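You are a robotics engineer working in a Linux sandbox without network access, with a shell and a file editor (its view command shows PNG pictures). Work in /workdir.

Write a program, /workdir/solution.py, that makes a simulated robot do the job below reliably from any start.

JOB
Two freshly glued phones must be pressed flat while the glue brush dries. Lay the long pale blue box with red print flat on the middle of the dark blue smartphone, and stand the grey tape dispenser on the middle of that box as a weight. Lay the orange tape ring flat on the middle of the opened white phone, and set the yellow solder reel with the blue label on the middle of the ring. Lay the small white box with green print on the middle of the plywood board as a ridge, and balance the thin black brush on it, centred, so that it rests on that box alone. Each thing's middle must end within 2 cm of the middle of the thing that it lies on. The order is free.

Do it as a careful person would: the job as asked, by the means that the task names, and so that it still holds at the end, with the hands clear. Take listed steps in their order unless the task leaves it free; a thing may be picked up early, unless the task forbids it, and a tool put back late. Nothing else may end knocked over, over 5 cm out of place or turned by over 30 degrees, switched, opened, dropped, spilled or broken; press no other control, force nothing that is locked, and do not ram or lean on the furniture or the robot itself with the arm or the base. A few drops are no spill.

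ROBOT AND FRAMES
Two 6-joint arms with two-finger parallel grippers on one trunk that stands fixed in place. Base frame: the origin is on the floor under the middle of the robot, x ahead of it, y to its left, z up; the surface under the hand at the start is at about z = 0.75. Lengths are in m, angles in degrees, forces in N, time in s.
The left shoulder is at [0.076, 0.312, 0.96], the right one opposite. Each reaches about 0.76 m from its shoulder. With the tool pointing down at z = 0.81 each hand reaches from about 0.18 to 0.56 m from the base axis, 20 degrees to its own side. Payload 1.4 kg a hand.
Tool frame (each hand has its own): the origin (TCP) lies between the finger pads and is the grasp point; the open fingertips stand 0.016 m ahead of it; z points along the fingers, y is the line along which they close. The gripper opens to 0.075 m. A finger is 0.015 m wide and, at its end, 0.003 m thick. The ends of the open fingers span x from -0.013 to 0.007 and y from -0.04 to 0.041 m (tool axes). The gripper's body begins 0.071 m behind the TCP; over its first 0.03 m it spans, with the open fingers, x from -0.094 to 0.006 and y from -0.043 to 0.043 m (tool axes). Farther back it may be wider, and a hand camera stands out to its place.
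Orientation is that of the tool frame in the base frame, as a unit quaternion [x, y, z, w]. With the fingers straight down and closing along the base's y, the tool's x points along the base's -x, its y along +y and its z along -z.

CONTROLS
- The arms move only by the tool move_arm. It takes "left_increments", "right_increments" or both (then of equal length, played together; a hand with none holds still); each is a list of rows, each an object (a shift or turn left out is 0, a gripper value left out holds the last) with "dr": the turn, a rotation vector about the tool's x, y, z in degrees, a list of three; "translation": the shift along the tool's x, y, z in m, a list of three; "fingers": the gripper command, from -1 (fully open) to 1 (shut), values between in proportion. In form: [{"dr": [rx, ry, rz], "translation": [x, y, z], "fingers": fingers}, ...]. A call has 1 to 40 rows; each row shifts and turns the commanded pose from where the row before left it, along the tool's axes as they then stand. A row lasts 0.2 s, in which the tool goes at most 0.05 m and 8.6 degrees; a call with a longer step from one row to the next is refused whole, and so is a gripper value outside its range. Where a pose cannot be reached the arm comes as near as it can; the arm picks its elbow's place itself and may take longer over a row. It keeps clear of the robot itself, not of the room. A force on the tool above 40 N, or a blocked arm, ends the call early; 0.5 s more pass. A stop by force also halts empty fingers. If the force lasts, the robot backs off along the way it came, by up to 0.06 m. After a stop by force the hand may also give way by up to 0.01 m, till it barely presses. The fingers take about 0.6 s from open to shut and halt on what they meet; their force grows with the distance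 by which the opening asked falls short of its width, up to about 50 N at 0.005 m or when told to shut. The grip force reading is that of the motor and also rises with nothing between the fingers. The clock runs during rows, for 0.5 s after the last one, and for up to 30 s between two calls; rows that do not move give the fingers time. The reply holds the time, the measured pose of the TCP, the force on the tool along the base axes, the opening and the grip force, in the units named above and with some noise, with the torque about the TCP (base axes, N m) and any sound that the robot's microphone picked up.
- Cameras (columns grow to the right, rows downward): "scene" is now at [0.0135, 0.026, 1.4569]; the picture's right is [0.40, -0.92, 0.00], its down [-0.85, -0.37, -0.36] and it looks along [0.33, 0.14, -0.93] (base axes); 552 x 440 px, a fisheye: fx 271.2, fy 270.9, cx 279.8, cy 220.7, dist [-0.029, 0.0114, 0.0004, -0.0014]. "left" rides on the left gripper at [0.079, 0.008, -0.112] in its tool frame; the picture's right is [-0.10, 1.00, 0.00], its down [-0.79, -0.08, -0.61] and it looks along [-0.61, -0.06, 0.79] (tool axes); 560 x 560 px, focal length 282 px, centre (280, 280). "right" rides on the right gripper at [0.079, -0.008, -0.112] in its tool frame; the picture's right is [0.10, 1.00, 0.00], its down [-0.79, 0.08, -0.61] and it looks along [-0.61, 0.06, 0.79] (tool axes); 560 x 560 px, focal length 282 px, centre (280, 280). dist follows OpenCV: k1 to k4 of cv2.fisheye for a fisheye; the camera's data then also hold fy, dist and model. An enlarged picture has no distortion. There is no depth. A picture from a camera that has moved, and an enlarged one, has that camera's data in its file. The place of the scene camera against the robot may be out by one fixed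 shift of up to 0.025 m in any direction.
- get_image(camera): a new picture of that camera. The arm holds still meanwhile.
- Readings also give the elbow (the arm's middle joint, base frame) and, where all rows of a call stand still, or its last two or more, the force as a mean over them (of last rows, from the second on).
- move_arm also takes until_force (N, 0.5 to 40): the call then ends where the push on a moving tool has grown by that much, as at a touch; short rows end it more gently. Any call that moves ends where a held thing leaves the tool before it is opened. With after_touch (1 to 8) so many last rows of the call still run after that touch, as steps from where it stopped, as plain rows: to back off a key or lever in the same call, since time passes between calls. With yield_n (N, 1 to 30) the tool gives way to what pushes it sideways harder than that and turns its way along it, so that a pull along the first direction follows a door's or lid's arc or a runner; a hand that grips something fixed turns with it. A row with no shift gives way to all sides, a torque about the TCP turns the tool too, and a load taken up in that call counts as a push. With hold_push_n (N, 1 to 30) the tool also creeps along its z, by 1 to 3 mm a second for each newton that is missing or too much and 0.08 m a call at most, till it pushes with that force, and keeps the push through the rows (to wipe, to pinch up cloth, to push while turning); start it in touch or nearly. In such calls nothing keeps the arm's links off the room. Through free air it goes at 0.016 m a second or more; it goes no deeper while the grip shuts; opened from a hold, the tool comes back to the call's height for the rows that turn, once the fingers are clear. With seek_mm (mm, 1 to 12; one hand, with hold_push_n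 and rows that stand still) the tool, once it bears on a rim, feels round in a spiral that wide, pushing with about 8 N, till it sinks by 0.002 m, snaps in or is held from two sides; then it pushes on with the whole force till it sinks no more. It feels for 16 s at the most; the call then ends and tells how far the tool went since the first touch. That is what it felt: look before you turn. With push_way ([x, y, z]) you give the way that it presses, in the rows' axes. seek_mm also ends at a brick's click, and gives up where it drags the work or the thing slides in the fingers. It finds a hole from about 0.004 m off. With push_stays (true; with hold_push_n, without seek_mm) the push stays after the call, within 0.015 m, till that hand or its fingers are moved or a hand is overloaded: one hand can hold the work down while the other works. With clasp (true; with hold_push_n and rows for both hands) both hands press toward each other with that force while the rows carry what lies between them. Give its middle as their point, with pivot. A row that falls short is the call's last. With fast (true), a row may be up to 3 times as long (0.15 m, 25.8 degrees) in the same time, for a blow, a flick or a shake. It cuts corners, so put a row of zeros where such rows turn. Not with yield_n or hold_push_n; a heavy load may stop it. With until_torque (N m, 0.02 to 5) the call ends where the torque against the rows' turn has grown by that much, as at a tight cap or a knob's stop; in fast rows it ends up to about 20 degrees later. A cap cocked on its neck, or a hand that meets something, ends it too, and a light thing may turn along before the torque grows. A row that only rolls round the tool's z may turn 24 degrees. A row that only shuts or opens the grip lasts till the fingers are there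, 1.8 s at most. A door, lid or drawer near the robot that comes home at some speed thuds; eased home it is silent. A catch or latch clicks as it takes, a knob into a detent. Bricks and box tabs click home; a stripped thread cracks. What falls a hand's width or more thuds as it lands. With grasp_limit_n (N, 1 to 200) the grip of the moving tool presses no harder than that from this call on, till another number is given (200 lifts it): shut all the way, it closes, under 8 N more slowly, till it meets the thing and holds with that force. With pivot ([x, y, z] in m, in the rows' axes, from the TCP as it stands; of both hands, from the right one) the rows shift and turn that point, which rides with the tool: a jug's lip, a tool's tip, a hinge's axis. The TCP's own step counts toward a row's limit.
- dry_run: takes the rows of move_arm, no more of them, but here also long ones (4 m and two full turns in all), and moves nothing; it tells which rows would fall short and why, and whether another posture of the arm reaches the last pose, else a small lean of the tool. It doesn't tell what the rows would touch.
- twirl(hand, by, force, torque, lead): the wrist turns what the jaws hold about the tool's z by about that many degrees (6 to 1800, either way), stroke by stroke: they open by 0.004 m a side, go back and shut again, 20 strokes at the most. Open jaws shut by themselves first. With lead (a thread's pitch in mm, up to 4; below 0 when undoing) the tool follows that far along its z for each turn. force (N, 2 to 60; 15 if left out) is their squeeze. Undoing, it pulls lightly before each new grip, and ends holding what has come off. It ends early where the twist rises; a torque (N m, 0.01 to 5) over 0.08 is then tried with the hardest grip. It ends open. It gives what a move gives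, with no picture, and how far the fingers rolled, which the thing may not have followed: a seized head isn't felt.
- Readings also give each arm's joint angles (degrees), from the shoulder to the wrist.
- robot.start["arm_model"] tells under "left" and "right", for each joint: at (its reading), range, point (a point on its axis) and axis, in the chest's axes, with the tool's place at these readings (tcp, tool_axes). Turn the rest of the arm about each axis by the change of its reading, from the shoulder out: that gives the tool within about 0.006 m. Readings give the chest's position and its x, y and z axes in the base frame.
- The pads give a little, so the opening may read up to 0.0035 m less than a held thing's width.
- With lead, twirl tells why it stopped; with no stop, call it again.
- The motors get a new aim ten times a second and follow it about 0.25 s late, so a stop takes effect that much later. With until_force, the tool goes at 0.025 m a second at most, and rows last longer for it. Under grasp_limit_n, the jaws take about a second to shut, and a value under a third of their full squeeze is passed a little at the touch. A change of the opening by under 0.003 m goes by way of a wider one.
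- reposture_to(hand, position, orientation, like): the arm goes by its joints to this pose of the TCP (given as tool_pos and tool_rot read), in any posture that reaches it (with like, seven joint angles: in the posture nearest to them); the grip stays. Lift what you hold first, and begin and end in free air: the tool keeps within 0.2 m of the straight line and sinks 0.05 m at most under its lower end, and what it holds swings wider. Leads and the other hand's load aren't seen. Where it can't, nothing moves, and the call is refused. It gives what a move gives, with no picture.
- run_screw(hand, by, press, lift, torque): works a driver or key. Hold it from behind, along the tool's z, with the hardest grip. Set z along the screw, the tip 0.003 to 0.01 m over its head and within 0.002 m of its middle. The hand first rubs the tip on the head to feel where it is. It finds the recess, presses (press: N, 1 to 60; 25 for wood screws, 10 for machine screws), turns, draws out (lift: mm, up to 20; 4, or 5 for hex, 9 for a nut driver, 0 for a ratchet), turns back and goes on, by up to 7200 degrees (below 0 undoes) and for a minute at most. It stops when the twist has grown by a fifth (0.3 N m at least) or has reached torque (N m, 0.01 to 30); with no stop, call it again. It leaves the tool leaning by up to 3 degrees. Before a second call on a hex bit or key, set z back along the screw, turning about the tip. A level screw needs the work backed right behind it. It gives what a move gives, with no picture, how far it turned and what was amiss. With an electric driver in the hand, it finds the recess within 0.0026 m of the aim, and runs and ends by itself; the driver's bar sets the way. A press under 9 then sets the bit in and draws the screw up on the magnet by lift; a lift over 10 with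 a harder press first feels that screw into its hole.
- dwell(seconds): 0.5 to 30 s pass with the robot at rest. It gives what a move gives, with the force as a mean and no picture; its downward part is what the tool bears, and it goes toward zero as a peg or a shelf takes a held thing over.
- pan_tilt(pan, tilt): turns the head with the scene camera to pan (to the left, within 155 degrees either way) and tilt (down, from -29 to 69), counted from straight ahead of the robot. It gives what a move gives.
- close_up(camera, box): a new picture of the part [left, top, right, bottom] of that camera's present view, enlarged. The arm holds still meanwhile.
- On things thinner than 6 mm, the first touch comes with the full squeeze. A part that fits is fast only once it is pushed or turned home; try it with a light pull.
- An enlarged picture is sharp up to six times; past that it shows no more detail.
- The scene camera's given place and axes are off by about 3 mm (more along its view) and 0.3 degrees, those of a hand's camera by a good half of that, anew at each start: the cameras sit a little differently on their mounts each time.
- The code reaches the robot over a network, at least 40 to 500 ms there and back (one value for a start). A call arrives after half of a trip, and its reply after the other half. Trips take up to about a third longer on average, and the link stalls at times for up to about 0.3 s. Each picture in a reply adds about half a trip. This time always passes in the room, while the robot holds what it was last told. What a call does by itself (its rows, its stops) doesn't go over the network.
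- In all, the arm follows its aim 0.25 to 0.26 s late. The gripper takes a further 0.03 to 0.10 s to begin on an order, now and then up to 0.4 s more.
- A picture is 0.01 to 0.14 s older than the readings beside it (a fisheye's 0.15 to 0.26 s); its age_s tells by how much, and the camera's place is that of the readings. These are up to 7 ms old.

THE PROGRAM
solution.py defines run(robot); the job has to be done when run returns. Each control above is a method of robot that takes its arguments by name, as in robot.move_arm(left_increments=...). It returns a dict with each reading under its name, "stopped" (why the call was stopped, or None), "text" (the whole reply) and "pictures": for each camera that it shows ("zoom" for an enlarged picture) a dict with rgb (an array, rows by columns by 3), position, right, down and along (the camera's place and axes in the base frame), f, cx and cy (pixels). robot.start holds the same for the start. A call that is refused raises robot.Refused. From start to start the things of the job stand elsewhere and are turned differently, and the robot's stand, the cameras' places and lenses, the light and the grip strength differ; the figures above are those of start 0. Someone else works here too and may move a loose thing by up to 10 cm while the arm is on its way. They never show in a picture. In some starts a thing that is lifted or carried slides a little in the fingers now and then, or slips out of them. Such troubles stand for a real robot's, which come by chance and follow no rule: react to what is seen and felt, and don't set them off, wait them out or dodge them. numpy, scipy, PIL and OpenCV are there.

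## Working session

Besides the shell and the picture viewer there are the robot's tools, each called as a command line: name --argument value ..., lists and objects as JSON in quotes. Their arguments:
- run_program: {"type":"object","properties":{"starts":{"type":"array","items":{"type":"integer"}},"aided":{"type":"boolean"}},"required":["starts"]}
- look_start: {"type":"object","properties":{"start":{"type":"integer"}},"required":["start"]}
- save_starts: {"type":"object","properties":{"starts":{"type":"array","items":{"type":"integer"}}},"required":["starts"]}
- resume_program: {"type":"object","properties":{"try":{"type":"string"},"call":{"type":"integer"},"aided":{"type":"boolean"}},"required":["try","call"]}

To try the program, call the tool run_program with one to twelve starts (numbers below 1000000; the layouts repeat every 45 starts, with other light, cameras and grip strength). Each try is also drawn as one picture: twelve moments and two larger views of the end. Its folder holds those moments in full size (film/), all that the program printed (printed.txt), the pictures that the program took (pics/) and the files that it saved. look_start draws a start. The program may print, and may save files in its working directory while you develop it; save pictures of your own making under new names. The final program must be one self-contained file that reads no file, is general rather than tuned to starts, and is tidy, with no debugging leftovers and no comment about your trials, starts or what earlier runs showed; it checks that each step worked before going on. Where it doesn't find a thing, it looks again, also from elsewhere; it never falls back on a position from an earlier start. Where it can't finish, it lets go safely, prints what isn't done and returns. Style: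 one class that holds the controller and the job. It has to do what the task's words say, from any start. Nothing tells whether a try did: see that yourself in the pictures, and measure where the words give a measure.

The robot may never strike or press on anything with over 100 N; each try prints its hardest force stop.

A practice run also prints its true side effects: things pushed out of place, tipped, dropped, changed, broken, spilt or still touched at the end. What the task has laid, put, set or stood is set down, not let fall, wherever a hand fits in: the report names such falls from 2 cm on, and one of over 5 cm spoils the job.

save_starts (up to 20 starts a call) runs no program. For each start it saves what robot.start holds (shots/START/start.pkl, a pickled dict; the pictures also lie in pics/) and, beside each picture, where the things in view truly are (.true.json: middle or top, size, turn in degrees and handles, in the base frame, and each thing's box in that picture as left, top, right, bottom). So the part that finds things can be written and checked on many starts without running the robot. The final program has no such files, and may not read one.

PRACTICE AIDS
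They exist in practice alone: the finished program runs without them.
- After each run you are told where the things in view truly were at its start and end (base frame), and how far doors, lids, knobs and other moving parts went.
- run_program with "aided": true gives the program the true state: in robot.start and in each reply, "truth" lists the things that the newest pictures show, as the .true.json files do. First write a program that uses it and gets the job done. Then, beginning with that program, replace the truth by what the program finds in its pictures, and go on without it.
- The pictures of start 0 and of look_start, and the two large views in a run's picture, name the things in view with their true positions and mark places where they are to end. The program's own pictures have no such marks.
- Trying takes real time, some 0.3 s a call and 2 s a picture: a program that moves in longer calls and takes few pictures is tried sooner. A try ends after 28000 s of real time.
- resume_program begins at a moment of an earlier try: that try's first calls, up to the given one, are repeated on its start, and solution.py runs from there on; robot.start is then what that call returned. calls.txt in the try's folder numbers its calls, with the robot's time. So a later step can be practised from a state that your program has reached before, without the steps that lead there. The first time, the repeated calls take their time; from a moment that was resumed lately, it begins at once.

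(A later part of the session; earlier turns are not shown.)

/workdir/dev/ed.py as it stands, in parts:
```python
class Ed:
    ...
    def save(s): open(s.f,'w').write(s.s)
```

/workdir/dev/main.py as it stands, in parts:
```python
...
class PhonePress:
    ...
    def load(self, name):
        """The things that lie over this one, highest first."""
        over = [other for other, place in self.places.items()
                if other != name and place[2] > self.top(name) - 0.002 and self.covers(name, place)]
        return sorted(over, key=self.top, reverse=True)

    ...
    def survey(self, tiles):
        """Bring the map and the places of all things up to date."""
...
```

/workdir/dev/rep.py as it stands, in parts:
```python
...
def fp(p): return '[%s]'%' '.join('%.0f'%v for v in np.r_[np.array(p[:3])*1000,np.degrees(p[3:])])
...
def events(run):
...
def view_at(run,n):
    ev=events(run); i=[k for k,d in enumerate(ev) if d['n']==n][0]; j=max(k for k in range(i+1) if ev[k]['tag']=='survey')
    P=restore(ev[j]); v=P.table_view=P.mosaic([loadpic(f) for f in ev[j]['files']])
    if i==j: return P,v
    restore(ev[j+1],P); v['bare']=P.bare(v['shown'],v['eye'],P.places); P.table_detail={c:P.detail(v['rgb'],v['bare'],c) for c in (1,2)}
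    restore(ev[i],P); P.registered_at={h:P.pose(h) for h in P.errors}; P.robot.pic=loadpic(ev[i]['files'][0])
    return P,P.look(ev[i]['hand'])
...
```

```bash
cd /workdir && for s in 151 163 173 174; do echo == $s; awk '/ADVANCE white box/{f=1} f' runs/019_start$s/dbg.txt | grep -E "ADVANCE|TROUBLE|plan|track brush|track white box|TRUE|fingers|press" | cut -c1-210 | head -48; done
```

```text
== 151
 85 121.0 ADVANCE white box [275 -181 750 89]
 85 121.0   plan white box  board 0.09 left [275 -180 773 269 15 0]
 85 121.0   plan white box  board 0.21 right [275 -182 773 89 15 0]
 86 126.6     fingers 60 -> 60.1 0.1 [-1 -0 -1 0 -0 -0]
 90 132.5    track white box True stay 1.89 seen 1.00 best 1.89 [-1 -1 0 0]   (0 0)
 90 132.5   plan white box  board 0.09 left [275 -180 773 269 15 0]
 94 137.2    track white box True stay 1.88 seen 1.00 best 1.88 [-2 -1 0 1]   (0 0)
 94 137.2   plan white box  board 0.09 left [275 -180 773 269 15 0]
 97 143.5     fingers 0 -> 39.1 18.7 [0 0 0 -0 0 0]
107 156.5     press [-2 2 -7 -0 0 0] F [ 1.3 -0.8  4.6]
108 157.8     fingers 60 -> 60.1 0.1 [1 -1 -1 0 0 0]
119 166.0    errs dispenser(4 2) reel(-16 -1) blue box(0 -1) white box(0 0) smartphone(-4 -4) white phone(1 1) board(-0 0) ring(-1 0) brush(290 -279) TRUE {'ring': 3, 'reel': 8, 'white box': 3}
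119 166.0 ADVANCE brush [620 -576 750 161]
119 166.0 TROUBLE RuntimeError('no hand can bring the brush to its place')
125 166.0    errs dispenser(4 2) reel(-16 -1) blue box(0 -1) white box(0 0) smartphone(-4 -4) white phone(1 1) board(-0 0) ring(-1 0) brush(290 -279) TRUE {'ring': 3, 'reel': 8, 'white box': 3}
125 166.0 ADVANCE brush [620 -576 750 161]
125 166.0 TROUBLE RuntimeError('no hand can bring the brush to its place')
131 166.0    errs dispenser(4 2) reel(-16 -1) blue box(0 -1) white box(0 0) smartphone(-4 -4) white phone(1 1) board(-0 0) ring(-1 0) brush(290 -279) TRUE {'ring': 3, 'reel': 8, 'white box': 3}
131 166.0 ADVANCE brush [620 -576 750 161]
131 166.0 TROUBLE RuntimeError('no hand can bring the brush to its place')
137 166.0    errs dispenser(4 2) reel(-16 -1) blue box(0 -1) white box(0 0) smartphone(-4 -4) white phone(1 1) board(-0 0) ring(-1 0) brush(290 -279) TRUE {'ring': 3, 'reel': 8, 'white box': 3}
137 166.0 ADVANCE brush [620 -576 750 161]
137 166.0 TROUBLE RuntimeError('no hand can bring the brush to its place')
143 166.0    errs dispenser(4 2) reel(-16 -1) blue box(0 -1) white box(0 0) smartphone(-4 -4) white phone(1 1) board(-0 0) ring(-1 0) brush(290 -279) TRUE {'ring': 3, 'reel': 8, 'white box': 3}
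143 166.0 ADVANCE brush [620 -576 750 161]
143 166.0 TROUBLE RuntimeError('no hand can bring the brush to its place')
149 166.0    errs dispenser(4 2) reel(-16 -1) blue box(0 -1) white box(0 0) smartphone(-4 -4) white phone(1 1) board(-0 0) ring(-1 0) brush(290 -279) TRUE {'ring': 3, 'reel': 8, 'white box': 3}
149 166.0 ADVANCE brush [620 -576 750 161]
149 166.0 TROUBLE RuntimeError('no hand can bring the brush to its place')
155 166.0    errs dispenser(4 2) reel(-16 -1) blue box(0 -1) white box(0 0) smartphone(-4 -4) white phone(1 1) board(-0 0) ring(-1 0) brush(290 -279) TRUE {'ring': 3, 'reel': 8, 'white box': 3}
155 166.0 ADVANCE brush [620 -576 750 161]
155 166.0 TROUBLE RuntimeError('no hand can bring the brush to its place')
161 166.0    errs dispenser(4 2) reel(-16 -1) blue box(0 -1) white box(0 0) smartphone(-4 -4) white phone(1 1) board(-0 0) ring(-1 0) brush(290 -279) TRUE {'ring': 3, 'reel': 8, 'white box': 3}
161 166.0 ADVANCE brush [620 -576 750 161]
161 166.0 TROUBLE RuntimeError('no hand can bring the brush to its place')
167 166.0    errs dispenser(4 2) reel(-16 -1) blue box(0 -1) white box(0 0) smartphone(-4 -4) white phone(1 1) board(-0 0) ring(-1 0) brush(290 -279) TRUE {'ring': 3, 'reel': 8, 'white box': 3}
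167 166.0 ADVANCE brush [620 -576 750 161]
167 166.0 TROUBLE RuntimeError('no hand can bring the brush to its place')
173 166.0    errs dispenser(4 2) reel(-16 -1) blue box(0 -1) white box(0 0) smartphone(-4 -4) white phone(1 1) board(-0 0) ring(-1 0) brush(290 -279) TRUE {'ring': 3, 'reel': 8, 'white box': 3}
173 166.0 ADVANCE brush [620 -576 750 161]
173 166.0 TROUBLE RuntimeError('no hand can bring the brush to its place')
179 166.0    errs dispenser(4 2) reel(-16 -1) blue box(0 -1) white box(0 0) smartphone(-4 -4) white phone(1 1) board(-0 0) ring(-1 0) brush(290 -279) TRUE {'ring': 3, 'reel': 8, 'white box': 3}
179 166.0 ADVANCE blue box [269 273 750 90]
179 166.0   plan blue box  smartphone 0.56 left [269 275 772 270 15 0]
179 166.0   plan blue box  smartphone 0.76 right [269 264 771 90 45 0]
180 193.8     fingers 70 -> 69.9 0.0 [0 1 1 0 0 0]
184 199.3   plan blue box  smartphone 0.56 left [269 275 772 270 15 0]
187 202.9   plan blue box  smartphone 0.56 left [269 275 772 270 15 0]
== 163
 81 129.5 ADVANCE white box [355 -288 750 89]
 81 129.5   plan white box  board 0.42 right [355 -289 773 89 15 0]
 82 135.6     fingers 60 -> 59.8 0.0 [-1 0 0 -0 -0 0]
 85 141.2    track white box True stay 1.79 seen 1.00 best 1.79 [-1 1 0 1]   (1 -1)
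 85 141.2   plan white box  board 0.42 right [355 -289 773 89 15 0]
 88 145.8    track white box True stay 1.75 seen 1.00 best 1.75 [-1 1 0 1]   (1 -1)
 88 145.8   plan white box  board 0.42 right [355 -289 773 89 15 0]
 90 152.5     fingers 0 -> 39.2 15.6 [0 0 -0 -0 -0 -0]
104 175.3     press [1 2 -4 0 1 -0] F [1.  0.8 5. ]
105 176.8     fingers 60 -> 60.0 0.2 [-0 0 -0 0 0 -0]
116 185.0    errs dispenser(6 5) reel(-14 -0) blue box(0 1) white box(1 -1) smartphone(-1 2) white phone(2 0) board(-0 -2) ring(-0 0) brush(2 -1) TRUE {'ring': 2, 'reel': 6, 'white box': 1}
116 185.0 ADVANCE brush [435 -375 750 1]
116 185.0   plan brush  white box 0.30 right [434 -375 767 1 15 0]
117 192.2     fingers 30 -> 30.1 0.1 [1 1 0 -0 -0 0]
120 196.4    track brush True stay 1.43 seen 0.95 best 1.43 [-1 -1 0 -1]  search 1.43 0.69 [36 -1 0 181] (2 -1)
120 196.4   plan brush  white box 0.30 right [434 -375 767 1 15 0]
125 205.6    track brush True stay 1.41 seen 1.00 best 1.41 [1 0 0 -1]  search 1.42 1.00 [0 0 0 -1] (2 -1)
125 205.6   plan brush  white box 0.30 right [434 -375 767 1 15 0]
128 214.3     press [-0 0 -3 0 0 -0] F [1.6 0.6 5.8]
129 217.2     fingers 0 -> 10.4 26.3 [1 -1 0 -0 0 0]
138 230.0    track white box True stay 1.70 seen 0.72 best 1.70 [-1 1 0 0]   (1 -1)
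140 233.2    track white box True stay 1.67 seen 0.69 best 1.67 [-1 1 0 0]   (1 -1)
143 239.3     press [-1 -1 -5 0 0 0] F [0.9 0.8 4.3]
144 240.8     fingers 30 -> 30.3 0.0 [2 2 0 -0 0 1]
155 249.0    track brush False stay 0.51 seen 1.00 best 0.85 [-8 -1 0 0]  search 1.29 0.58 [-31 17 -30 359] (35 -16)
155 249.0    track white box True stay 1.27 seen 1.00 best 1.66 [-3 -6 0 0] MOVED [-3 -6 0 0]  (1 -0)
155 249.0    errs dispenser(6 5) reel(-14 -0) blue box(0 1) white box(1 -0) smartphone(-1 2) white phone(2 -0) board(-0 -2) ring(-0 0) TRUE {'ring': 2, 'reel': 6, 'white box': 8}
158 266.0 ADVANCE brush [744 452 750 186]
158 266.0 TROUBLE RuntimeError('no hand can bring the brush to its place')
164 266.0    track brush False stay 0.35 seen 1.00 best 0.47 [-10 -8 0 5]  search 0.76 1.00 [134 -64 0 -119] (460 515)
164 266.0    errs dispenser(6 5) reel(-14 -0) blue box(0 1) white box(1 -0) smartphone(-1 2) white phone(2 -0) board(-0 -2) ring(-0 0) TRUE {'ring': 2, 'reel': 6, 'white box': 8}
190 347.3 ADVANCE brush [276 -50 759 338]
190 347.3   plan brush  white box 0.11 left [275 -50 776 338 15 0]
190 347.3   plan brush  white box 0.48 right [275 -50 776 338 15 0]
191 349.1     fingers 30 -> 30.5 0.2 [0 -0 -0 -0 0 0]
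195 355.3    track brush True stay 0.50 seen 0.69 best 1.03 [6 -10 0 -8] MOVED [54 -45 30 -193] search 1.43 0.43 [54 -45 30 -193] (46 -32)
195 355.3   plan brush  white box 0.51 left [329 -94 806 326 15 0]
198 361.9    track brush False stay 0.97 seen 0.90 best 0.97 [-6 4 0 1]  search 0.97 0.90 [-3 2 0 1] (46 -32)
198 361.9 TROUBLE RuntimeError('the brush is not where it was')
199 366.9     fingers 30 -> 30.5 0.0 [0 0 -0 0 -0 0]
210 375.7    track brush False stay 0.76 seen 1.00 best 0.88 [-8 8 0 4]  search 1.29 0.58 [-42 32 -30 183] (46 -32)
210 375.7    errs dispenser(6 5) reel(-14 -0) blue box(0 1) white box(1 -0) smartphone(-1 2) white phone(2 -0) board(-0 -2) ring(-0 0) TRUE {'ring': 2, 'reel': 6, 'white box': 8}
236 455.9 ADVANCE brush [276 -50 759 339]
236 455.9   plan brush  white box 0.12 left [275 -49 776 339 15 0]
236 455.9   plan brush  white box 0.47 right [275 -49 776 339 15 0]
237 457.3     fingers 30 -> 30.5 0.0 [0 0 0 0 0 0]
241 463.6    track brush True stay 0.42 seen 0.68 best 0.98 [8 -10 0 -8] MOVED [52 -42 30 -192] search 1.42 0.47 [52 -42 30 -192] (44 -29)
241 463.6   plan brush  white box 0.49 left [327 -91 806 327 15 0]
== 173
119 152.0 ADVANCE white box [455 -297 750 89]
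119 152.0   plan white box  board 0.45 right [455 -298 773 89 15 0]
120 155.5     fingers 60 -> 60.1 0.0 [-1 0 -0 0 0 0]
123 160.3    track white box True stay 1.89 seen 1.00 best 1.89 [-2 0 0 1]   (1 -0)
123 160.3   plan white box  board 0.45 right [455 -298 773 89 15 0]
128 165.9    track white box True stay 1.90 seen 1.00 best 1.90 [-2 1 0 1]   (1 -0)
128 165.9   plan white box  board 0.45 right [455 -298 773 89 15 0]
131 172.7     fingers 0 -> 39.0 16.3 [-0 0 -1 -0 -0 0]
144 187.9     press [1 -0 -3 -0 1 -0] F [5.8 3.7 3.7]
145 189.6     fingers 60 -> 60.0 0.1 [-0 0 0 0 0 0]
156 196.6    errs dispenser(1 2) reel(-15 0) blue box(-1 1) white box(0 -0) smartphone(-1 2) white phone(2 1) board(1 -0) ring(-0 -0) brush(0 -1) TRUE {'ring': 2, 'reel': 12, 'white box': 1}
156 196.6 ADVANCE brush [422 -415 750 -1]
156 196.6   plan brush  white box 0.30 right [419 -415 767 -1 20 0]
157 201.0     fingers 30 -> 30.1 0.1 [-0 -0 1 0 0 0]
159 202.8    track brush True stay 1.58 seen 1.00 best 1.58 [-2 1 0 1]   (0 -1)
159 202.8   plan brush  white box 0.30 right [419 -415 767 -1 20 0]
164 208.3    track brush True stay 1.55 seen 1.00 best 1.55 [-2 1 0 1]   (0 -1)
164 208.3   plan brush  white box 0.30 right [419 -415 767 -1 20 0]
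167 213.7     press [-0 -0 -1 -0 0 -0] F [ 0.4 -1.5  4.6]
168 215.9     fingers 0 -> 10.2 30.0 [0 2 -0 0 0 0]
176 225.5    track white box True stay 1.52 seen 0.68 best 1.52 [-1 1 0 -1]   (0 -0)
178 229.8     press [-2 -0 -6 0 0 0] F [9.3 6.5 3.5]
179 231.0     fingers 30 -> 30.2 0.0 [2 1 -0 -0 0 0]
190 238.2    track brush False stay 0.35 seen 1.00 best 0.54 [8 -1 0 8]  search 1.20 0.52 [-20 17 -30 370] (31 -18)
190 238.2    track white box True stay 1.29 seen 1.00 best 1.39 [-3 -4 0 -1] MOVED [-3 -4 0 -1] search 1.39 1.00 [-3 -4 0 -0] (0 1)
190 238.2    errs dispenser(0 1) reel(-15 -1) blue box(-1 1) white box(0 0) smartphone(-2 1) white phone(2 -0) board(1 -1) ring(-0 -1) brush(90 58) TRUE {'ring': 2, 'reel': 12, 'white box': 6}
190 238.2 ADVANCE brush [550 24 759 87]
190 238.2   plan brush  white box 2.73 left [551 47 776 267 40 0]
191 247.4     fingers 30 -> 29.8 0.1 [-0 0 0 -0 0 0]
195 252.8    track brush True stay 0.94 seen 0.96 best 1.08 [2 7 0 3]  search 0.96 0.72 [-114 -69 0 192] (90 58)
195 252.8   plan brush  white box 3.21 left [552 62 776 267 40 0]
200 259.8    track brush False stay 0.67 seen 0.94 best 0.97 [-6 -3 0 3]  search 1.15 0.92 [-134 -92 -9 182] (90 58)
200 259.8 TROUBLE RuntimeError('the brush is not where it was')
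201 264.1     fingers 30 -> 29.8 0.0 [0 1 0 0 0 -0]
211 270.9    errs dispenser(1 1) reel(-15 -1) blue box(-1 1) white box(0 0) smartphone(-1 1) white phone(2 -0) board(0 -1) ring(-0 -1) brush(90 58) TRUE {'ring': 2, 'reel': 12, 'white box': 6}
211 270.9 ADVANCE brush [550 24 759 87]
211 270.9   plan brush  white box 3.27 left [552 62 776 267 40 0]
211 270.9   plan brush  [494 -142 759 0] 3.38 left [552 62 776 267 40 0]
211 270.9   plan brush  [492 38 759 0] 3.27 left [552 62 776 267 40 0]
212 277.7     fingers 30 -> 29.8 0.1 [0 0 0 0 0 -0]
216 283.1    track brush False stay 0.92 seen 1.00 best 1.04 [2 -3 0 3]  search 1.01 0.45 [-104 -106 0 23] (90 58)
216 283.1 TROUBLE RuntimeError('the brush is not where it was')
217 287.6     fingers 30 -> 29.8 0.1 [0 -0 0 -0 -0 0]
227 294.6    errs dispenser(1 1) reel(-15 -1) blue box(-1 1) white box(0 0) smartphone(-1 1) white phone(2 -1) board(0 -1) ring(-0 -1) brush(90 58) TRUE {'ring': 2, 'reel': 12, 'white box': 6}
227 294.6 ADVANCE brush [550 24 759 87]
227 294.6   plan brush  white box 3.24 left [552 62 776 267 40 0]
227 294.6   plan brush  [494 -142 759 0] 3.36 left [552 62 776 267 40 0]
227 294.6   plan brush  [492 38 759 0] 3.24 left [552 62 776 267 40 0]
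== 174
155 240.6 ADVANCE white box [565 -232 750 90]
155 240.6   plan white box  board 0.38 right [565 -234 773 90 15 0]
156 246.8     fingers 60 -> 59.9 0.2 [0 0 0 0 0 0]
159 252.1    track white box True stay 1.86 seen 1.00 best 1.86 [-0 -1 0 0]   (0 -0)
159 252.1   plan white box  board 0.38 right [565 -234 773 90 15 0]
162 256.8    track white box True stay 1.89 seen 1.00 best 1.89 [-1 0 0 0]   (0 -0)
162 256.8   plan white box  board 0.38 right [565 -234 773 90 15 0]
165 264.0     fingers 0 -> 39.2 18.4 [-2 -2 -4 -0 -0 0]
180 286.2     press [-1 -1 -8 -0 0 -0] F [6.1 5.  4.2]
181 288.5     fingers 60 -> 60.0 0.0 [0 -0 0 0 0 0]
192 297.1    errs dispenser(4 3) reel(-14 -4) blue box(0 1) white box(-0 -1) smartphone(-0 3) white phone(3 1) board(0 -1) ring(0 0) brush(-3 -1) TRUE {'ring': 9, 'reel': 14, 'white box': 2}
192 297.1 ADVANCE brush [480 -310 750 1]
192 297.1   plan brush  white box 0.30 right [479 -310 767 1 15 0]
193 303.9     fingers 30 -> 29.7 0.0 [1 0 1 0 0 0]
196 308.1    track brush True stay 1.55 seen 1.00 best 1.56 [3 0 0 -2]   (-3 -1)
196 308.1   plan brush  white box 0.30 right [479 -310 767 1 15 0]
199 312.9    track brush True stay 1.55 seen 1.00 best 1.55 [2 1 0 -2]   (-3 -1)
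199 312.9   plan brush  white box 0.30 right [479 -310 767 1 15 0]
203 320.5     press [2 -1 -4 -0 1 0] F [ 3.1 -0.1  5.3]
204 322.8     fingers 0 -> 10.4 22.9 [1 0 0 0 0 -0]
212 334.6    track white box True stay 1.69 seen 0.70 best 1.69 [2 -1 0 1]   (-0 -1)
217 342.8     press [-2 -1 -2 0 0 1] F [4.1 3.6 3.8]
218 344.6     fingers 30 -> 30.5 0.1 [1 1 1 -0 0 0]
229 352.8    track brush True stay 1.26 seen 1.00 best 1.58 [0 -5 0 0] MOVED [0 -5 0 0]  (-1 -0)
229 352.8    track white box True stay 1.43 seen 0.80 best 1.71 [-3 -5 0 1] MOVED [-3 -5 0 1]  (0 -0)
229 352.8    errs dispenser(4 3) reel(-14 -4) blue box(-0 1) white box(0 -0) smartphone(-0 3) white phone(2 1) board(0 -1) ring(0 0) brush(-1 -0) TRUE {'ring': 9, 'reel': 14, 'white box': 9, 'brush': 2}
229 352.8 ADVANCE blue box [407 282 750 89]
229 352.8   plan blue box  smartphone 1.04 left [407 288 772 269 30 0]
230 358.4     fingers 70 -> 70.0 0.1 [0 -0 -0 0 0 0]
234 364.5   plan blue box  smartphone 1.09 left [407 288 772 269 30 0]
237 370.9   plan blue box  smartphone 1.09 left [407 288 772 269 30 0]
242 381.8     fingers 0 -> 49.1 18.4 [-1 1 -0 0 -0 -0]
251 396.0     press [-2 0 -5 0 1 0] F [ 5.3 -0.9  3.6]
252 397.4     fingers 70 -> 69.8 0.0 [-1 0 -3 -0 -0 -0]
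264 407.7    errs dispenser(4 3) reel(-14 -4) blue box(0 1) white box(-0 -0) smartphone(-0 3) white phone(2 1) board(0 -1) ring(0 0) brush(-1 -1) TRUE {'ring': 9, 'reel': 14, 'white box': 9, 'brush': 2, 'blue b
264 407.7 ADVANCE dispenser [591 330 750 -0]
264 407.7   plan dispenser  blue box 0.25 left [585 330 780 -0 35 0]
265 413.0     fingers 75 -> 75.0 0.1 [0 0 -1 -0 -0 0]
268 417.2   plan dispenser  blue box 0.25 left [585 330 780 -0 35 0]
273 426.0   plan dispenser  blue box 0.25 left [585 330 780 -0 35 0]
276 436.0     fingers 0 -> 57.8 50.9 [0 -0 0 -0 0 0]
289 458.3     press [-0 0 -5 0 1 0] F [10.  -2.2  0.2]
290 459.8     fingers 75 -> 74.7 0.0 [14 -4 7 0 4 1]
300 467.9    errs dispenser(2 1) reel(-14 -4) blue box(-0 2) white box(0 -0) smartphone(-0 3) white phone(2 1) board(0 -1) ring(0 0) brush(-1 -1) TRUE {'ring': 9, 'reel': 14, 'white box': 9, 'brush': 2, 'blue b
```

View /workdir/runs/019_start173/film.png

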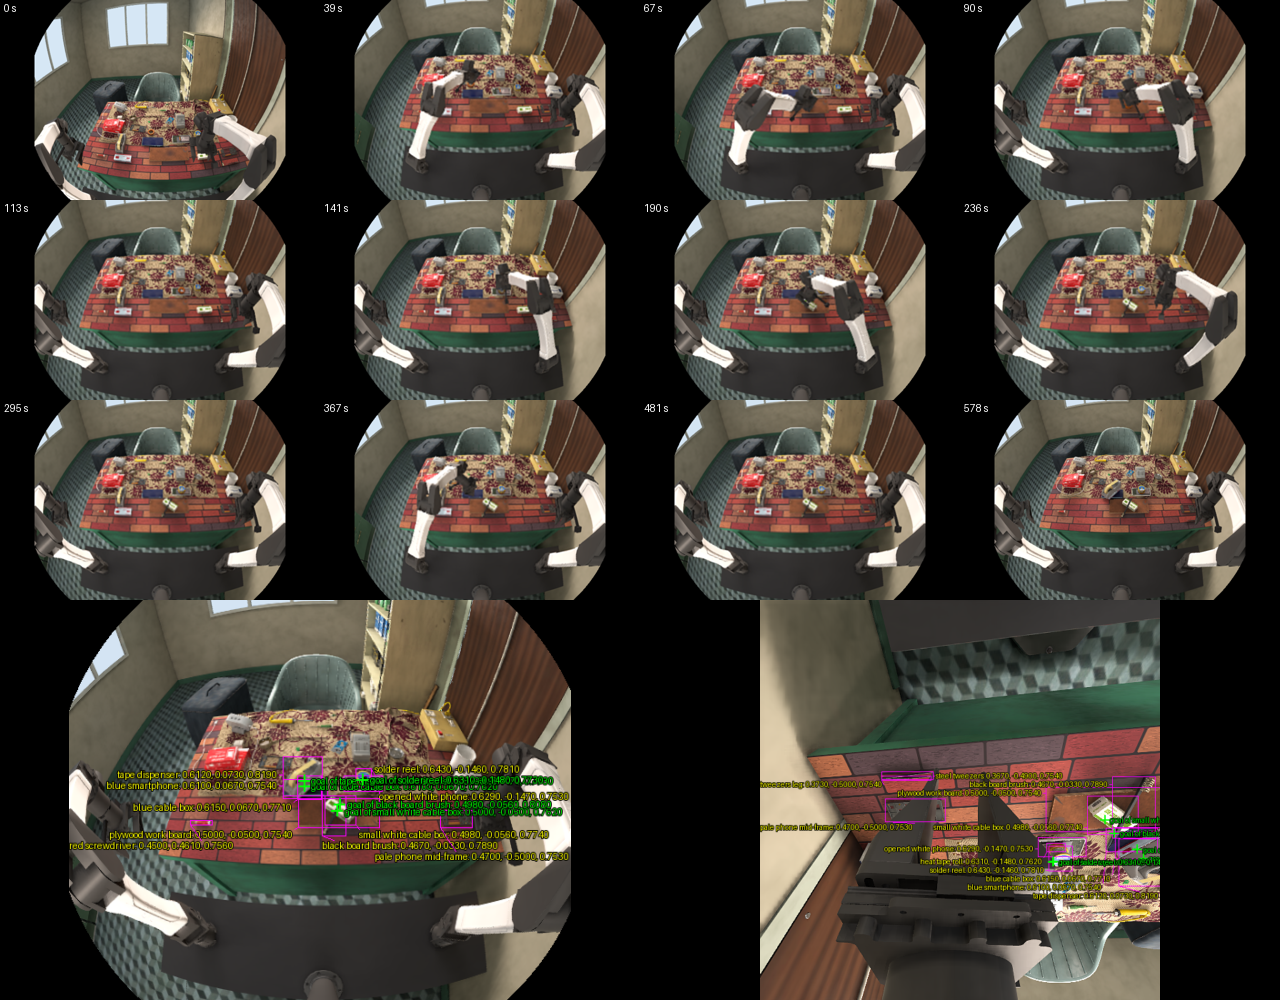

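```bash
cd /workdir && awk '$1>=128 && $1<=146' runs/019_start163/dbg.txt | cut -c1-200; awk '$1>=167 && $1<=182' runs/019_start173/dbg.txt | cut -c1-200; cat dev/mont.py; ls runs/019_start163/pics | grep png | sed -n 30,60p | tr '\n' ' '
```

```text
128 214.3     press [-0 0 -3 0 0 -0] F [1.6 0.6 5.8]
129 217.2     fingers 0 -> 10.4 26.3 [1 -1 0 -0 0 0]
132 221.2     go right [434 -375 787 0 15 -0] off [-1 -0 0 0 -0 0] calls 2 slack 2.2 F [ 0.   1.3 -1.6]
133 222.7     go right [434 -376 825 0 15 -0] off [3 0 -0 -0 0 -0] calls 1 slack 2.2 F [ 0.1 -0.5 -4.6]
137 230.0     go right [319 -79 826 -31 15 0] off [-1 0 1 0 0 -0] calls 4 slack 4.0 F [-1.5 -1.7  1.1]
138 230.0   look right 99 0 [-3.1  0.9 -1.6] [  3.2 -13.5  -2.4] DIFFER
138 230.0    track white box True stay 1.70 seen 0.72 best 1.70 [-1 1 0 0]   (1 -1)
139 233.2     go right [319 -79 826 -31 15 0] off [2 -1 -2 -0 0 -0] calls 1 slack 3.9 F [-3.  -4.2 -0.5]
140 233.2   look right 115 115 [-3.3  0.9 -1.6] [  3.1 -13.5  -2.8] 
140 233.2    track white box True stay 1.67 seen 0.69 best 1.67 [-1 1 0 0]   (1 -1)
142 237.2     go right [319 -79 811 329 15 0] off [-1 1 -1 -0 -0 0] calls 2 slack 3.9 F [0.2 0.6 2. ]
143 239.3     press [-1 -1 -5 0 0 0] F [0.9 0.8 4.3]
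144 240.8     fingers 30 -> 30.3 0.0 [2 2 0 -0 0 1]
146 243.4     go right [319 -77 842 -31 15 1] off [-1 -1 -0 0 0 -0] calls 2 slack 3.8 F [-0.1  1.8 -1.8]
167 213.7     press [-0 -0 -1 -0 0 -0] F [ 0.4 -1.5  4.6]
168 215.9     fingers 0 -> 10.2 30.0 [0 2 -0 0 0 0]
171 218.9     go right [420 -412 788 -1 20 -0] off [-1 -0 1 0 -0 -0] calls 2 slack 1.6 F [-4.2 -0.3 -1.4]
172 220.1     go right [418 -412 826 -0 20 -0] off [0 1 0 0 0 -0] calls 1 slack 1.6 F [-1.4 -0.7 -3. ]
175 225.5     go right [492 -51 827 -38 20 0] off [1 0 1 -0 -0 0] calls 3 slack 1.1 F [3.9 1.7 0.3]
176 225.5   look right 106 105 [ 0.4 -2.5 -1. ] [-5.4  0.3  1.6] 
176 225.5    track white box True stay 1.52 seen 0.68 best 1.52 [-1 1 0 -1]   (0 -0)
177 227.9     go right [492 -51 812 322 20 0] off [-1 0 1 -0 -0 0] calls 1 slack 1.3 F [1.4 1.9 0.6]
178 229.8     press [-2 -0 -6 0 0 0] F [9.3 6.5 3.5]
179 231.0     fingers 30 -> 30.2 0.0 [2 1 -0 -0 0 0]
181 233.3     go right [491 -51 843 -38 21 1] off [1 1 2 -0 0 0] calls 2 slack 1.1 F [-1.6 -0.6 -1.8]
182 234.5     go right [492 -50 858 -38 21 1] off [1 1 0 0 -0 0] calls 1 slack 0.9 F [-2.2 -0.6 -1.4]
import sys
from PIL import Image
def mont(files,out,cols=3,scale=1.0):
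    ims=[Image.open(f).convert('RGB') if isinstance(f,str) else Image.fromarray(f) for f in files]
    ims=[i.resize((int(i.width*scale),int(i.height*scale)),Image.LANCZOS) if scale!=1 else i for i in ims]
    w=max(i.width for i in ims);h=max(i.height for i in ims)
    W=Image.new('RGB',(w*cols,h*((len(ims)+cols-1)//cols)))
    for k,i in enumerate(ims): W.paste(i,((k%cols)*w,(k//cols)*h))
    W.save(out)
if __name__=='__main__':
    mont(sys.argv[3:],'/workdir/dev/m.png',int(sys.argv[1]),float(sys.argv[2]))
107_right.png 118_right.png 121_right.png 135_zoom.png 136_zoom.png 137_zoom.png 138_zoom.png 139_zoom.png 140_zoom.png 145_right.png 151_right.png 166_right.png 168_right.png 179_zoom.png 180_zoom.png 181_zoom.png 182_zoom.png 183_zoom.png 184_zoom.png 187_left.png 190_zoom.png 191_zoom.png 192_zoom.png 193_zoom.png 194_zoom.png 195_zoom.png 197_left.png 201_left.png 204_left.png 207_left.png 210_left.png 
```

```bash
cd /workdir/dev && cat > t9.py <<'E'
from rep import *
ims=[]
for run,ns in (('019_start163',(125,138,140)),('019_start173',(164,176)),('019_start174',(199,212))):
    for d in events(run):
        if d['n'] in ns:
            ims.append(np.array(Image.open(d['files'][0]).convert('RGB'))[:420]); t=d['truth']['brush']; print(run,d['n'],t['centre'],t['yaw'],fp(d['places']['brush']),d['truth']['white box']['centre'],fp(d['places']['white box']))
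ims+= [ims[0]*0]*(9-len(ims))
ims=[ims[i] for i in (0,1,2,3,4,7,5,6,8)]
Image.fromarray(np.vstack([np.hstack(ims[i:i+3]) for i in (0,3,6)])).save('m.png')
E
python3 t9.py
```

```text
019_start163 125 [0.435, -0.376, 0.758] 180.0 [435 -375 750 1] [0.32, -0.081, 0.774] [320 -80 759 59]
019_start163 138 [0.324, -0.099, 0.819] 150.0 [319 -80 810 -31] [0.32, -0.081, 0.774] [320 -80 759 59]
019_start163 140 [0.322, -0.082, 0.815] 149.0 [321 -81 807 -31] [0.32, -0.081, 0.774] [320 -80 759 59]
019_start173 164 [0.429, -0.412, 0.758] 180.0 [422 -415 750 -1] [0.501, -0.051, 0.774] [494 -53 759 52]
019_start173 176 [0.503, -0.046, 0.815] 142.0 [495 -53 810 -38] [0.501, -0.051, 0.774] [494 -53 759 52]
019_start174 199 [0.478, -0.304, 0.758] 180.0 [480 -310 750 1] [0.429, 0.029, 0.774] [433 23 759 59]
019_start174 212 [0.433, 0.022, 0.814] 149.0 [434 23 810 -31] [0.429, 0.029, 0.774] [433 23 759 59]
```

View /workdir/dev/m.png

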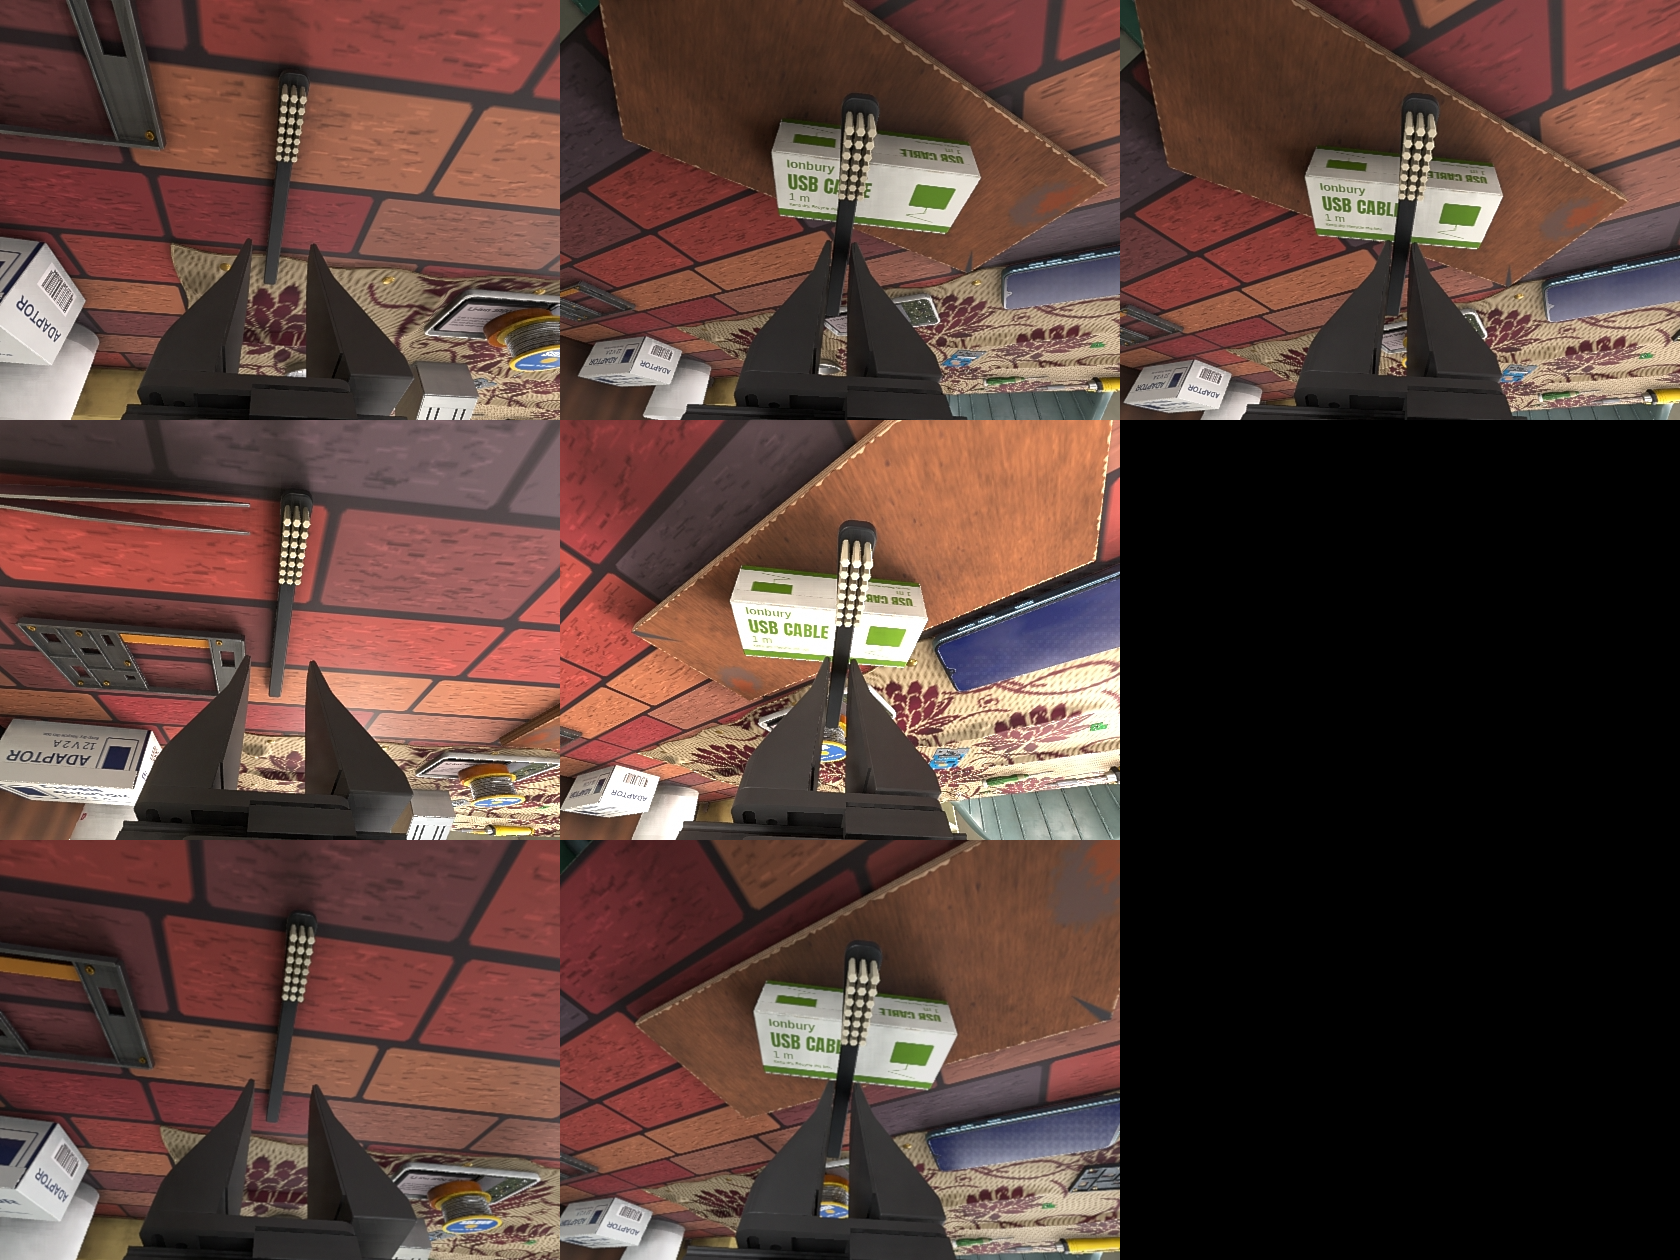

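```bash
cd /workdir && ls runs/019_start151 | grep -v pkl; grep -E "SURVEY|brush|LOOK" runs/019_start151/dbg.txt | head -12 | cut -c1-420; cd dev; cat > t9.py <<'E'
from rep import *
for r in sorted(glob.glob('/workdir/runs/*')):
    fs=sorted(glob.glob(r+'/[0-9]*survey.pkl'))
    if not fs: continue
    T=pickle.load(open(fs[-1],'rb'))['truth']
    if 'brush' in T and 'white box' in T and T['brush']['centre'][2]>.78:
        b,w=T['brush'],T['white box']; d=(np.array(b['centre'])-w['centre'])*1000; y=np.radians(b['yaw'])
        print(r[14:],'toward bristles %.1f'%(d[0]*np.cos(y)+d[1]*np.sin(y)),'z %.0f'%d[2],'angle',(b['yaw']-w['yaw'])%180)
print(T.get('brush'))
P,v=view_at('019_start151',events('019_start151')[0]['n'])
Image.fromarray(v['rgb'].clip(0,255).astype(np.uint8)).save('m.png')
E
python3 t9.py
```

```text
calls.txt
dbg.txt
film
film.png
pics
printed.txt
solution.py
 12   8.6 SURVEY drop 8 real 47 dispenser [480 437 750 362]; reel [568 -190 750 3]; blue box [269 273 750 90]; white box [275 -181 750 89]; smartphone [509 155 750 270]; white phone [533 -59 750 92]; board [303 45 750 130]; ring [731 103 750 267]; brush [577 -572 750 166]
 12   8.6    errs dispenser(5 3) reel(-15 0) blue box(0 -1) white box(1 0) smartphone(-3 -4) white phone(-0 1) board(0 -0) ring(-2 0) brush(247 -274) TRUE {}
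 50  77.4 SURVEY drop 8 real 157 dispenser [480 437 750 361]; reel [568 -190 750 3]; blue box [269 273 750 90]; white box [275 -181 750 89]; smartphone [509 155 750 270]; white phone [534 -59 750 91]; board [303 45 750 130]; ring [530 -61 757 269]; brush [577 -572 750 166]
 50  77.4    errs dispenser(4 2) reel(-15 0) blue box(0 -1) white box(0 0) smartphone(-4 -4) white phone(1 1) board(-0 -0) ring(-1 0) brush(247 -274) TRUE {'ring': 3}
 85 121.0    track brush True stay 0.71 seen 0.46 best 1.17 [6 7 0 -1] MOVED [44 -4 0 -5] search 1.49 0.38 [44 -4 0 -5] (290 -279)
 85 121.0 SURVEY drop 8 real 235 dispenser [480 437 750 361]; reel [523 -62 769 9]; blue box [269 273 750 90]; white box [275 -181 750 89]; smartphone [509 155 750 270]; white phone [534 -59 750 91]; board [303 45 750 130]; ring [530 -61 757 269]; brush [620 -576 750 161]
 85 121.0    errs dispenser(4 2) reel(-16 -1) blue box(0 -1) white box(0 0) smartphone(-4 -4) white phone(1 1) board(-0 0) ring(-1 0) brush(290 -279) TRUE {'ring': 3, 'reel': 8}
119 166.0 SURVEY drop 8 real 317 dispenser [480 437 750 362]; reel [523 -62 769 9]; blue box [269 273 750 90]; white box [300 46 759 -250]; smartphone [509 155 750 270]; white phone [534 -59 750 91]; board [303 45 750 130]; ring [530 -61 757 269]; brush [620 -576 750 161]
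119 166.0    errs dispenser(4 2) reel(-16 -1) blue box(0 -1) white box(0 0) smartphone(-4 -4) white phone(1 1) board(-0 0) ring(-1 0) brush(290 -279) TRUE {'ring': 3, 'reel': 8, 'white box': 3}
119 166.0 ADVANCE brush [620 -576 750 161]
119 166.0 TROUBLE RuntimeError('no hand can bring the brush to its place')
125 166.0 SURVEY drop 8 real 332 dispenser [480 437 750 362]; reel [523 -62 769 9]; blue box [269 273 750 90]; white box [300 46 759 -250]; smartphone [509 155 750 270]; white phone [534 -59 750 91]; board [303 45 750 130]; ring [530 -61 757 269]; brush [620 -576 750 161]
014_start1 toward bristles 0.0 z 23 angle 90.0
014_start12 toward bristles -5.6 z 23 angle 90.0
014_start13 toward bristles -4.6 z 23 angle 89.0
019_start163 toward bristles 38.8 z 15 angle 87.0
019_start173 toward bristles 38.3 z 15 angle 99.0
019_start174 toward bristles -1.7 z 23 angle 90.0
019_start175 toward bristles -4.2 z 23 angle 90.0
019_start188 toward bristles -2.2 z 23 angle 90.0
{'name': 'black board brush', 'centre': [0.404, -0.071, 0.797], 'size': [0.14, 0.012, 0.016], 'yaw': 147.0, 'tilt': 0, 'foot_top_z': [0.789, 0.805]}
```

View /workdir/dev/m.png

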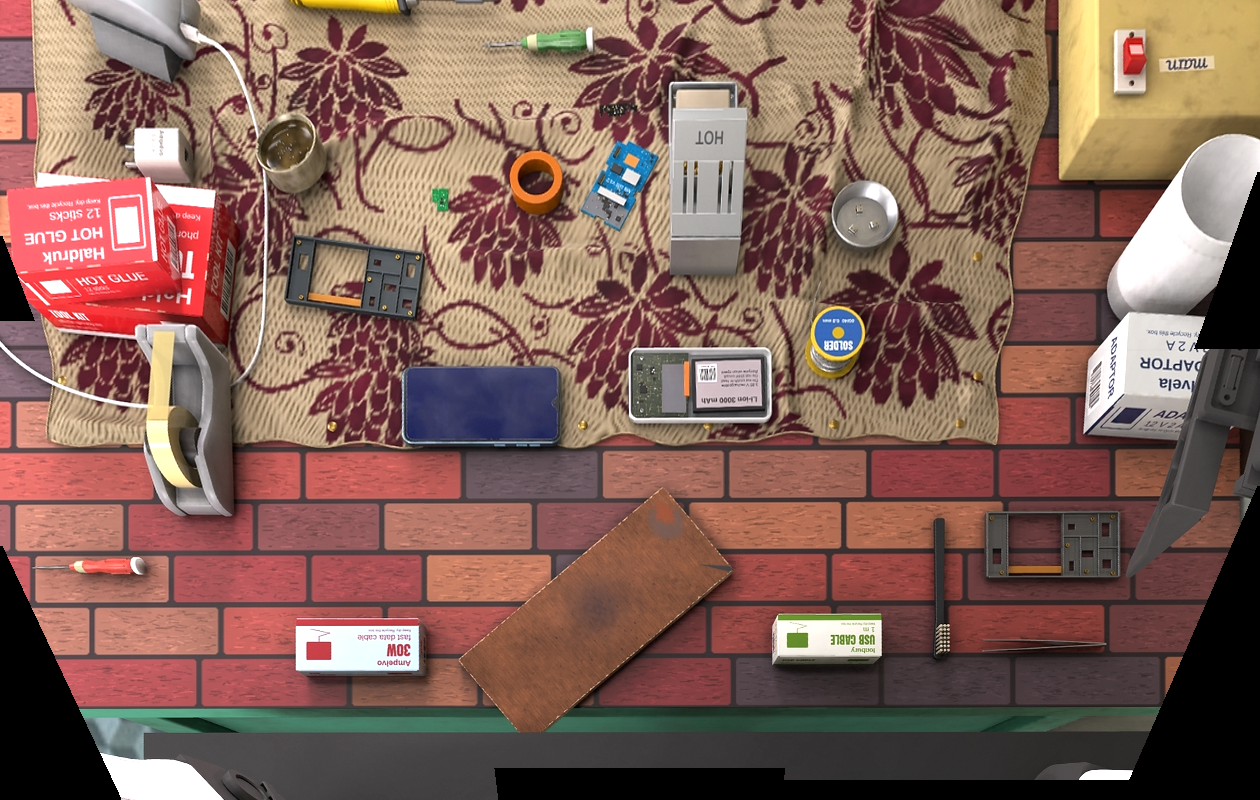

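```bash
cd /workdir && n=$(grep -m1 TROUBLE runs/019_start174/dbg.txt | awk '{print $1}'); awk -v n=$n '$1>=n-14 && $1<=n+60' runs/019_start174/dbg.txt | grep -v "  go \|  look" | cut -c1-260 | head -50; awk -v n=$n '$1>=n-8 && $1<=n+3' runs/019_start174/dbg.txt | grep "  go " | cut -c1-200
```

```text
 96 158.9    track reel True stay 1.49 seen 1.00 best 1.49 [0 1 0 0]   (-14 -1)
 96 158.9   plan reel  ring 0.20 right [665 -239 770 12 35 0]
 98 161.8    track reel True stay 1.75 seen 1.00 best 1.75 [0 0 0 -3]   (-14 -1)
 98 161.8   plan reel  ring 0.20 right [665 -239 770 12 35 0]
103 170.8     fingers 0 -> 51.0 25.3 [-0 0 -0 0 0 0]
108 178.7       text: stopped in row 6 (right hand): the held thing left the tool; the commanded pose is now the measured one
108 178.7 TROUBLE RuntimeError('the right arm stopped: stopped in row 6 (right hand): the held thing left the tool; the commanded pose is now the measured one')
109 180.3     fingers 72 -> 71.9 0.0 [0 -0 0 -0 -0 -0]
121 190.5    track reel True stay 0.12 seen 1.00 best 0.15 [2 -4 0 3] MOVED [21 -99 -56 27] search 1.70 1.00 [21 -99 -56 27] (-7 -12)
121 190.5 SURVEY drop 14 real 365 dispenser [591 330 750 -0]; reel [665 -202 750 27]; blue box [407 282 750 89]; white box [565 -232 750 89]; smartphone [615 115 750 90]; white phone [637 -104 750 90]; board [435 25 750 89]; ring [643 -102 757 10]; brush [480 
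121 190.5    errs dispenser(4 3) reel(-7 -12) blue box(-0 1) white box(0 -0) smartphone(-0 3) white phone(2 1) board(0 -1) ring(1 0) brush(-3 -1) TRUE {'ring': 8}
121 190.5    miss {'ring': 6.4} missing []
121 190.5 ADVANCE reel [665 -202 750 27]
121 190.5   plan reel  ring 0.43 right [660 -208 770 50 40 0]
122 196.1     fingers 72 -> 71.9 0.1 [-0 0 -0 -0 0 -0]
125 200.4    track reel True stay 1.42 seen 1.00 best 1.43 [-2 1 0 6]  search 1.44 1.00 [-3 1 0 -21] (-7 -12)
125 200.4   plan reel  ring 0.43 right [660 -208 770 50 40 0]
129 206.1    track reel True stay 1.33 seen 1.00 best 1.35 [-2 2 0 -11]  search 1.34 1.00 [-2 2 0 -21] (-7 -12)
129 206.1   plan reel  ring 0.43 right [660 -208 770 50 40 0]
132 213.4     fingers 0 -> 53.4 23.5 [-2 1 -1 -0 -0 1]
139 222.1    track ring True stay 1.83 seen 0.86 best 1.83 [0 -1 0 0]   (1 0)
142 228.3     press [3 2 -8 -0 2 -0] F [3.7 0.7 2.8]
143 230.3     fingers 72 -> 72.1 0.0 [0 -0 0 -0 0 -0]
155 240.6 SURVEY drop 14 real 470 dispenser [591 330 750 -0]; reel [641 -98 769 10]; blue box [407 282 750 89]; white box [565 -232 750 90]; smartphone [615 115 750 90]; white phone [637 -104 750 90]; board [435 25 750 89]; ring [643 -102 757 10]; brush [480 -
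155 240.6    errs dispenser(4 3) reel(-14 -4) blue box(-0 1) white box(0 -0) smartphone(-0 3) white phone(2 1) board(0 -1) ring(0 0) brush(-3 -1) TRUE {'ring': 9, 'reel': 14}
155 240.6    miss {'ring': 6.4, 'reel': 7.4} missing []
155 240.6 ADVANCE white box [565 -232 750 90]
155 240.6   plan white box  board 0.38 right [565 -234 773 90 15 0]
156 246.8     fingers 60 -> 59.9 0.2 [0 0 0 0 0 0]
159 252.1    track white box True stay 1.86 seen 1.00 best 1.86 [-0 -1 0 0]   (0 -0)
159 252.1   plan white box  board 0.38 right [565 -234 773 90 15 0]
162 256.8    track white box True stay 1.89 seen 1.00 best 1.89 [-1 0 0 0]   (0 -0)
162 256.8   plan white box  board 0.38 right [565 -234 773 90 15 0]
165 264.0     fingers 0 -> 39.2 18.4 [-2 -2 -4 -0 -0 0]
102 168.8     go right [665 -239 771 12 35 0] off [1 -1 0 -0 0 -0] calls 4 slack 1.8 F [ 8.7  2.3 -0.1]
106 174.7     go right [666 -239 791 12 35 -0] off [1 1 2 0 0 0] calls 2 slack 1.7 F [ 6.7  0.8 -1.7]
107 176.2     go right [667 -239 807 12 35 0] off [-2 -0 -5 -0 -0 -0] calls 1 slack 1.6 F [-1.1  0.  -3.1]
108 178.7     go right [631 -103 811 15 35 0] off [8 -1 16 -0 2 -0] calls 1 slack 1.6 F [-1.8 -0.5 -0.2]
111 182.8     go right [639 -104 874 15 38 -0] off [1 -0 3 0 0 0] calls 2 slack 1.1 F [14.3  5.6  0.1]
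```

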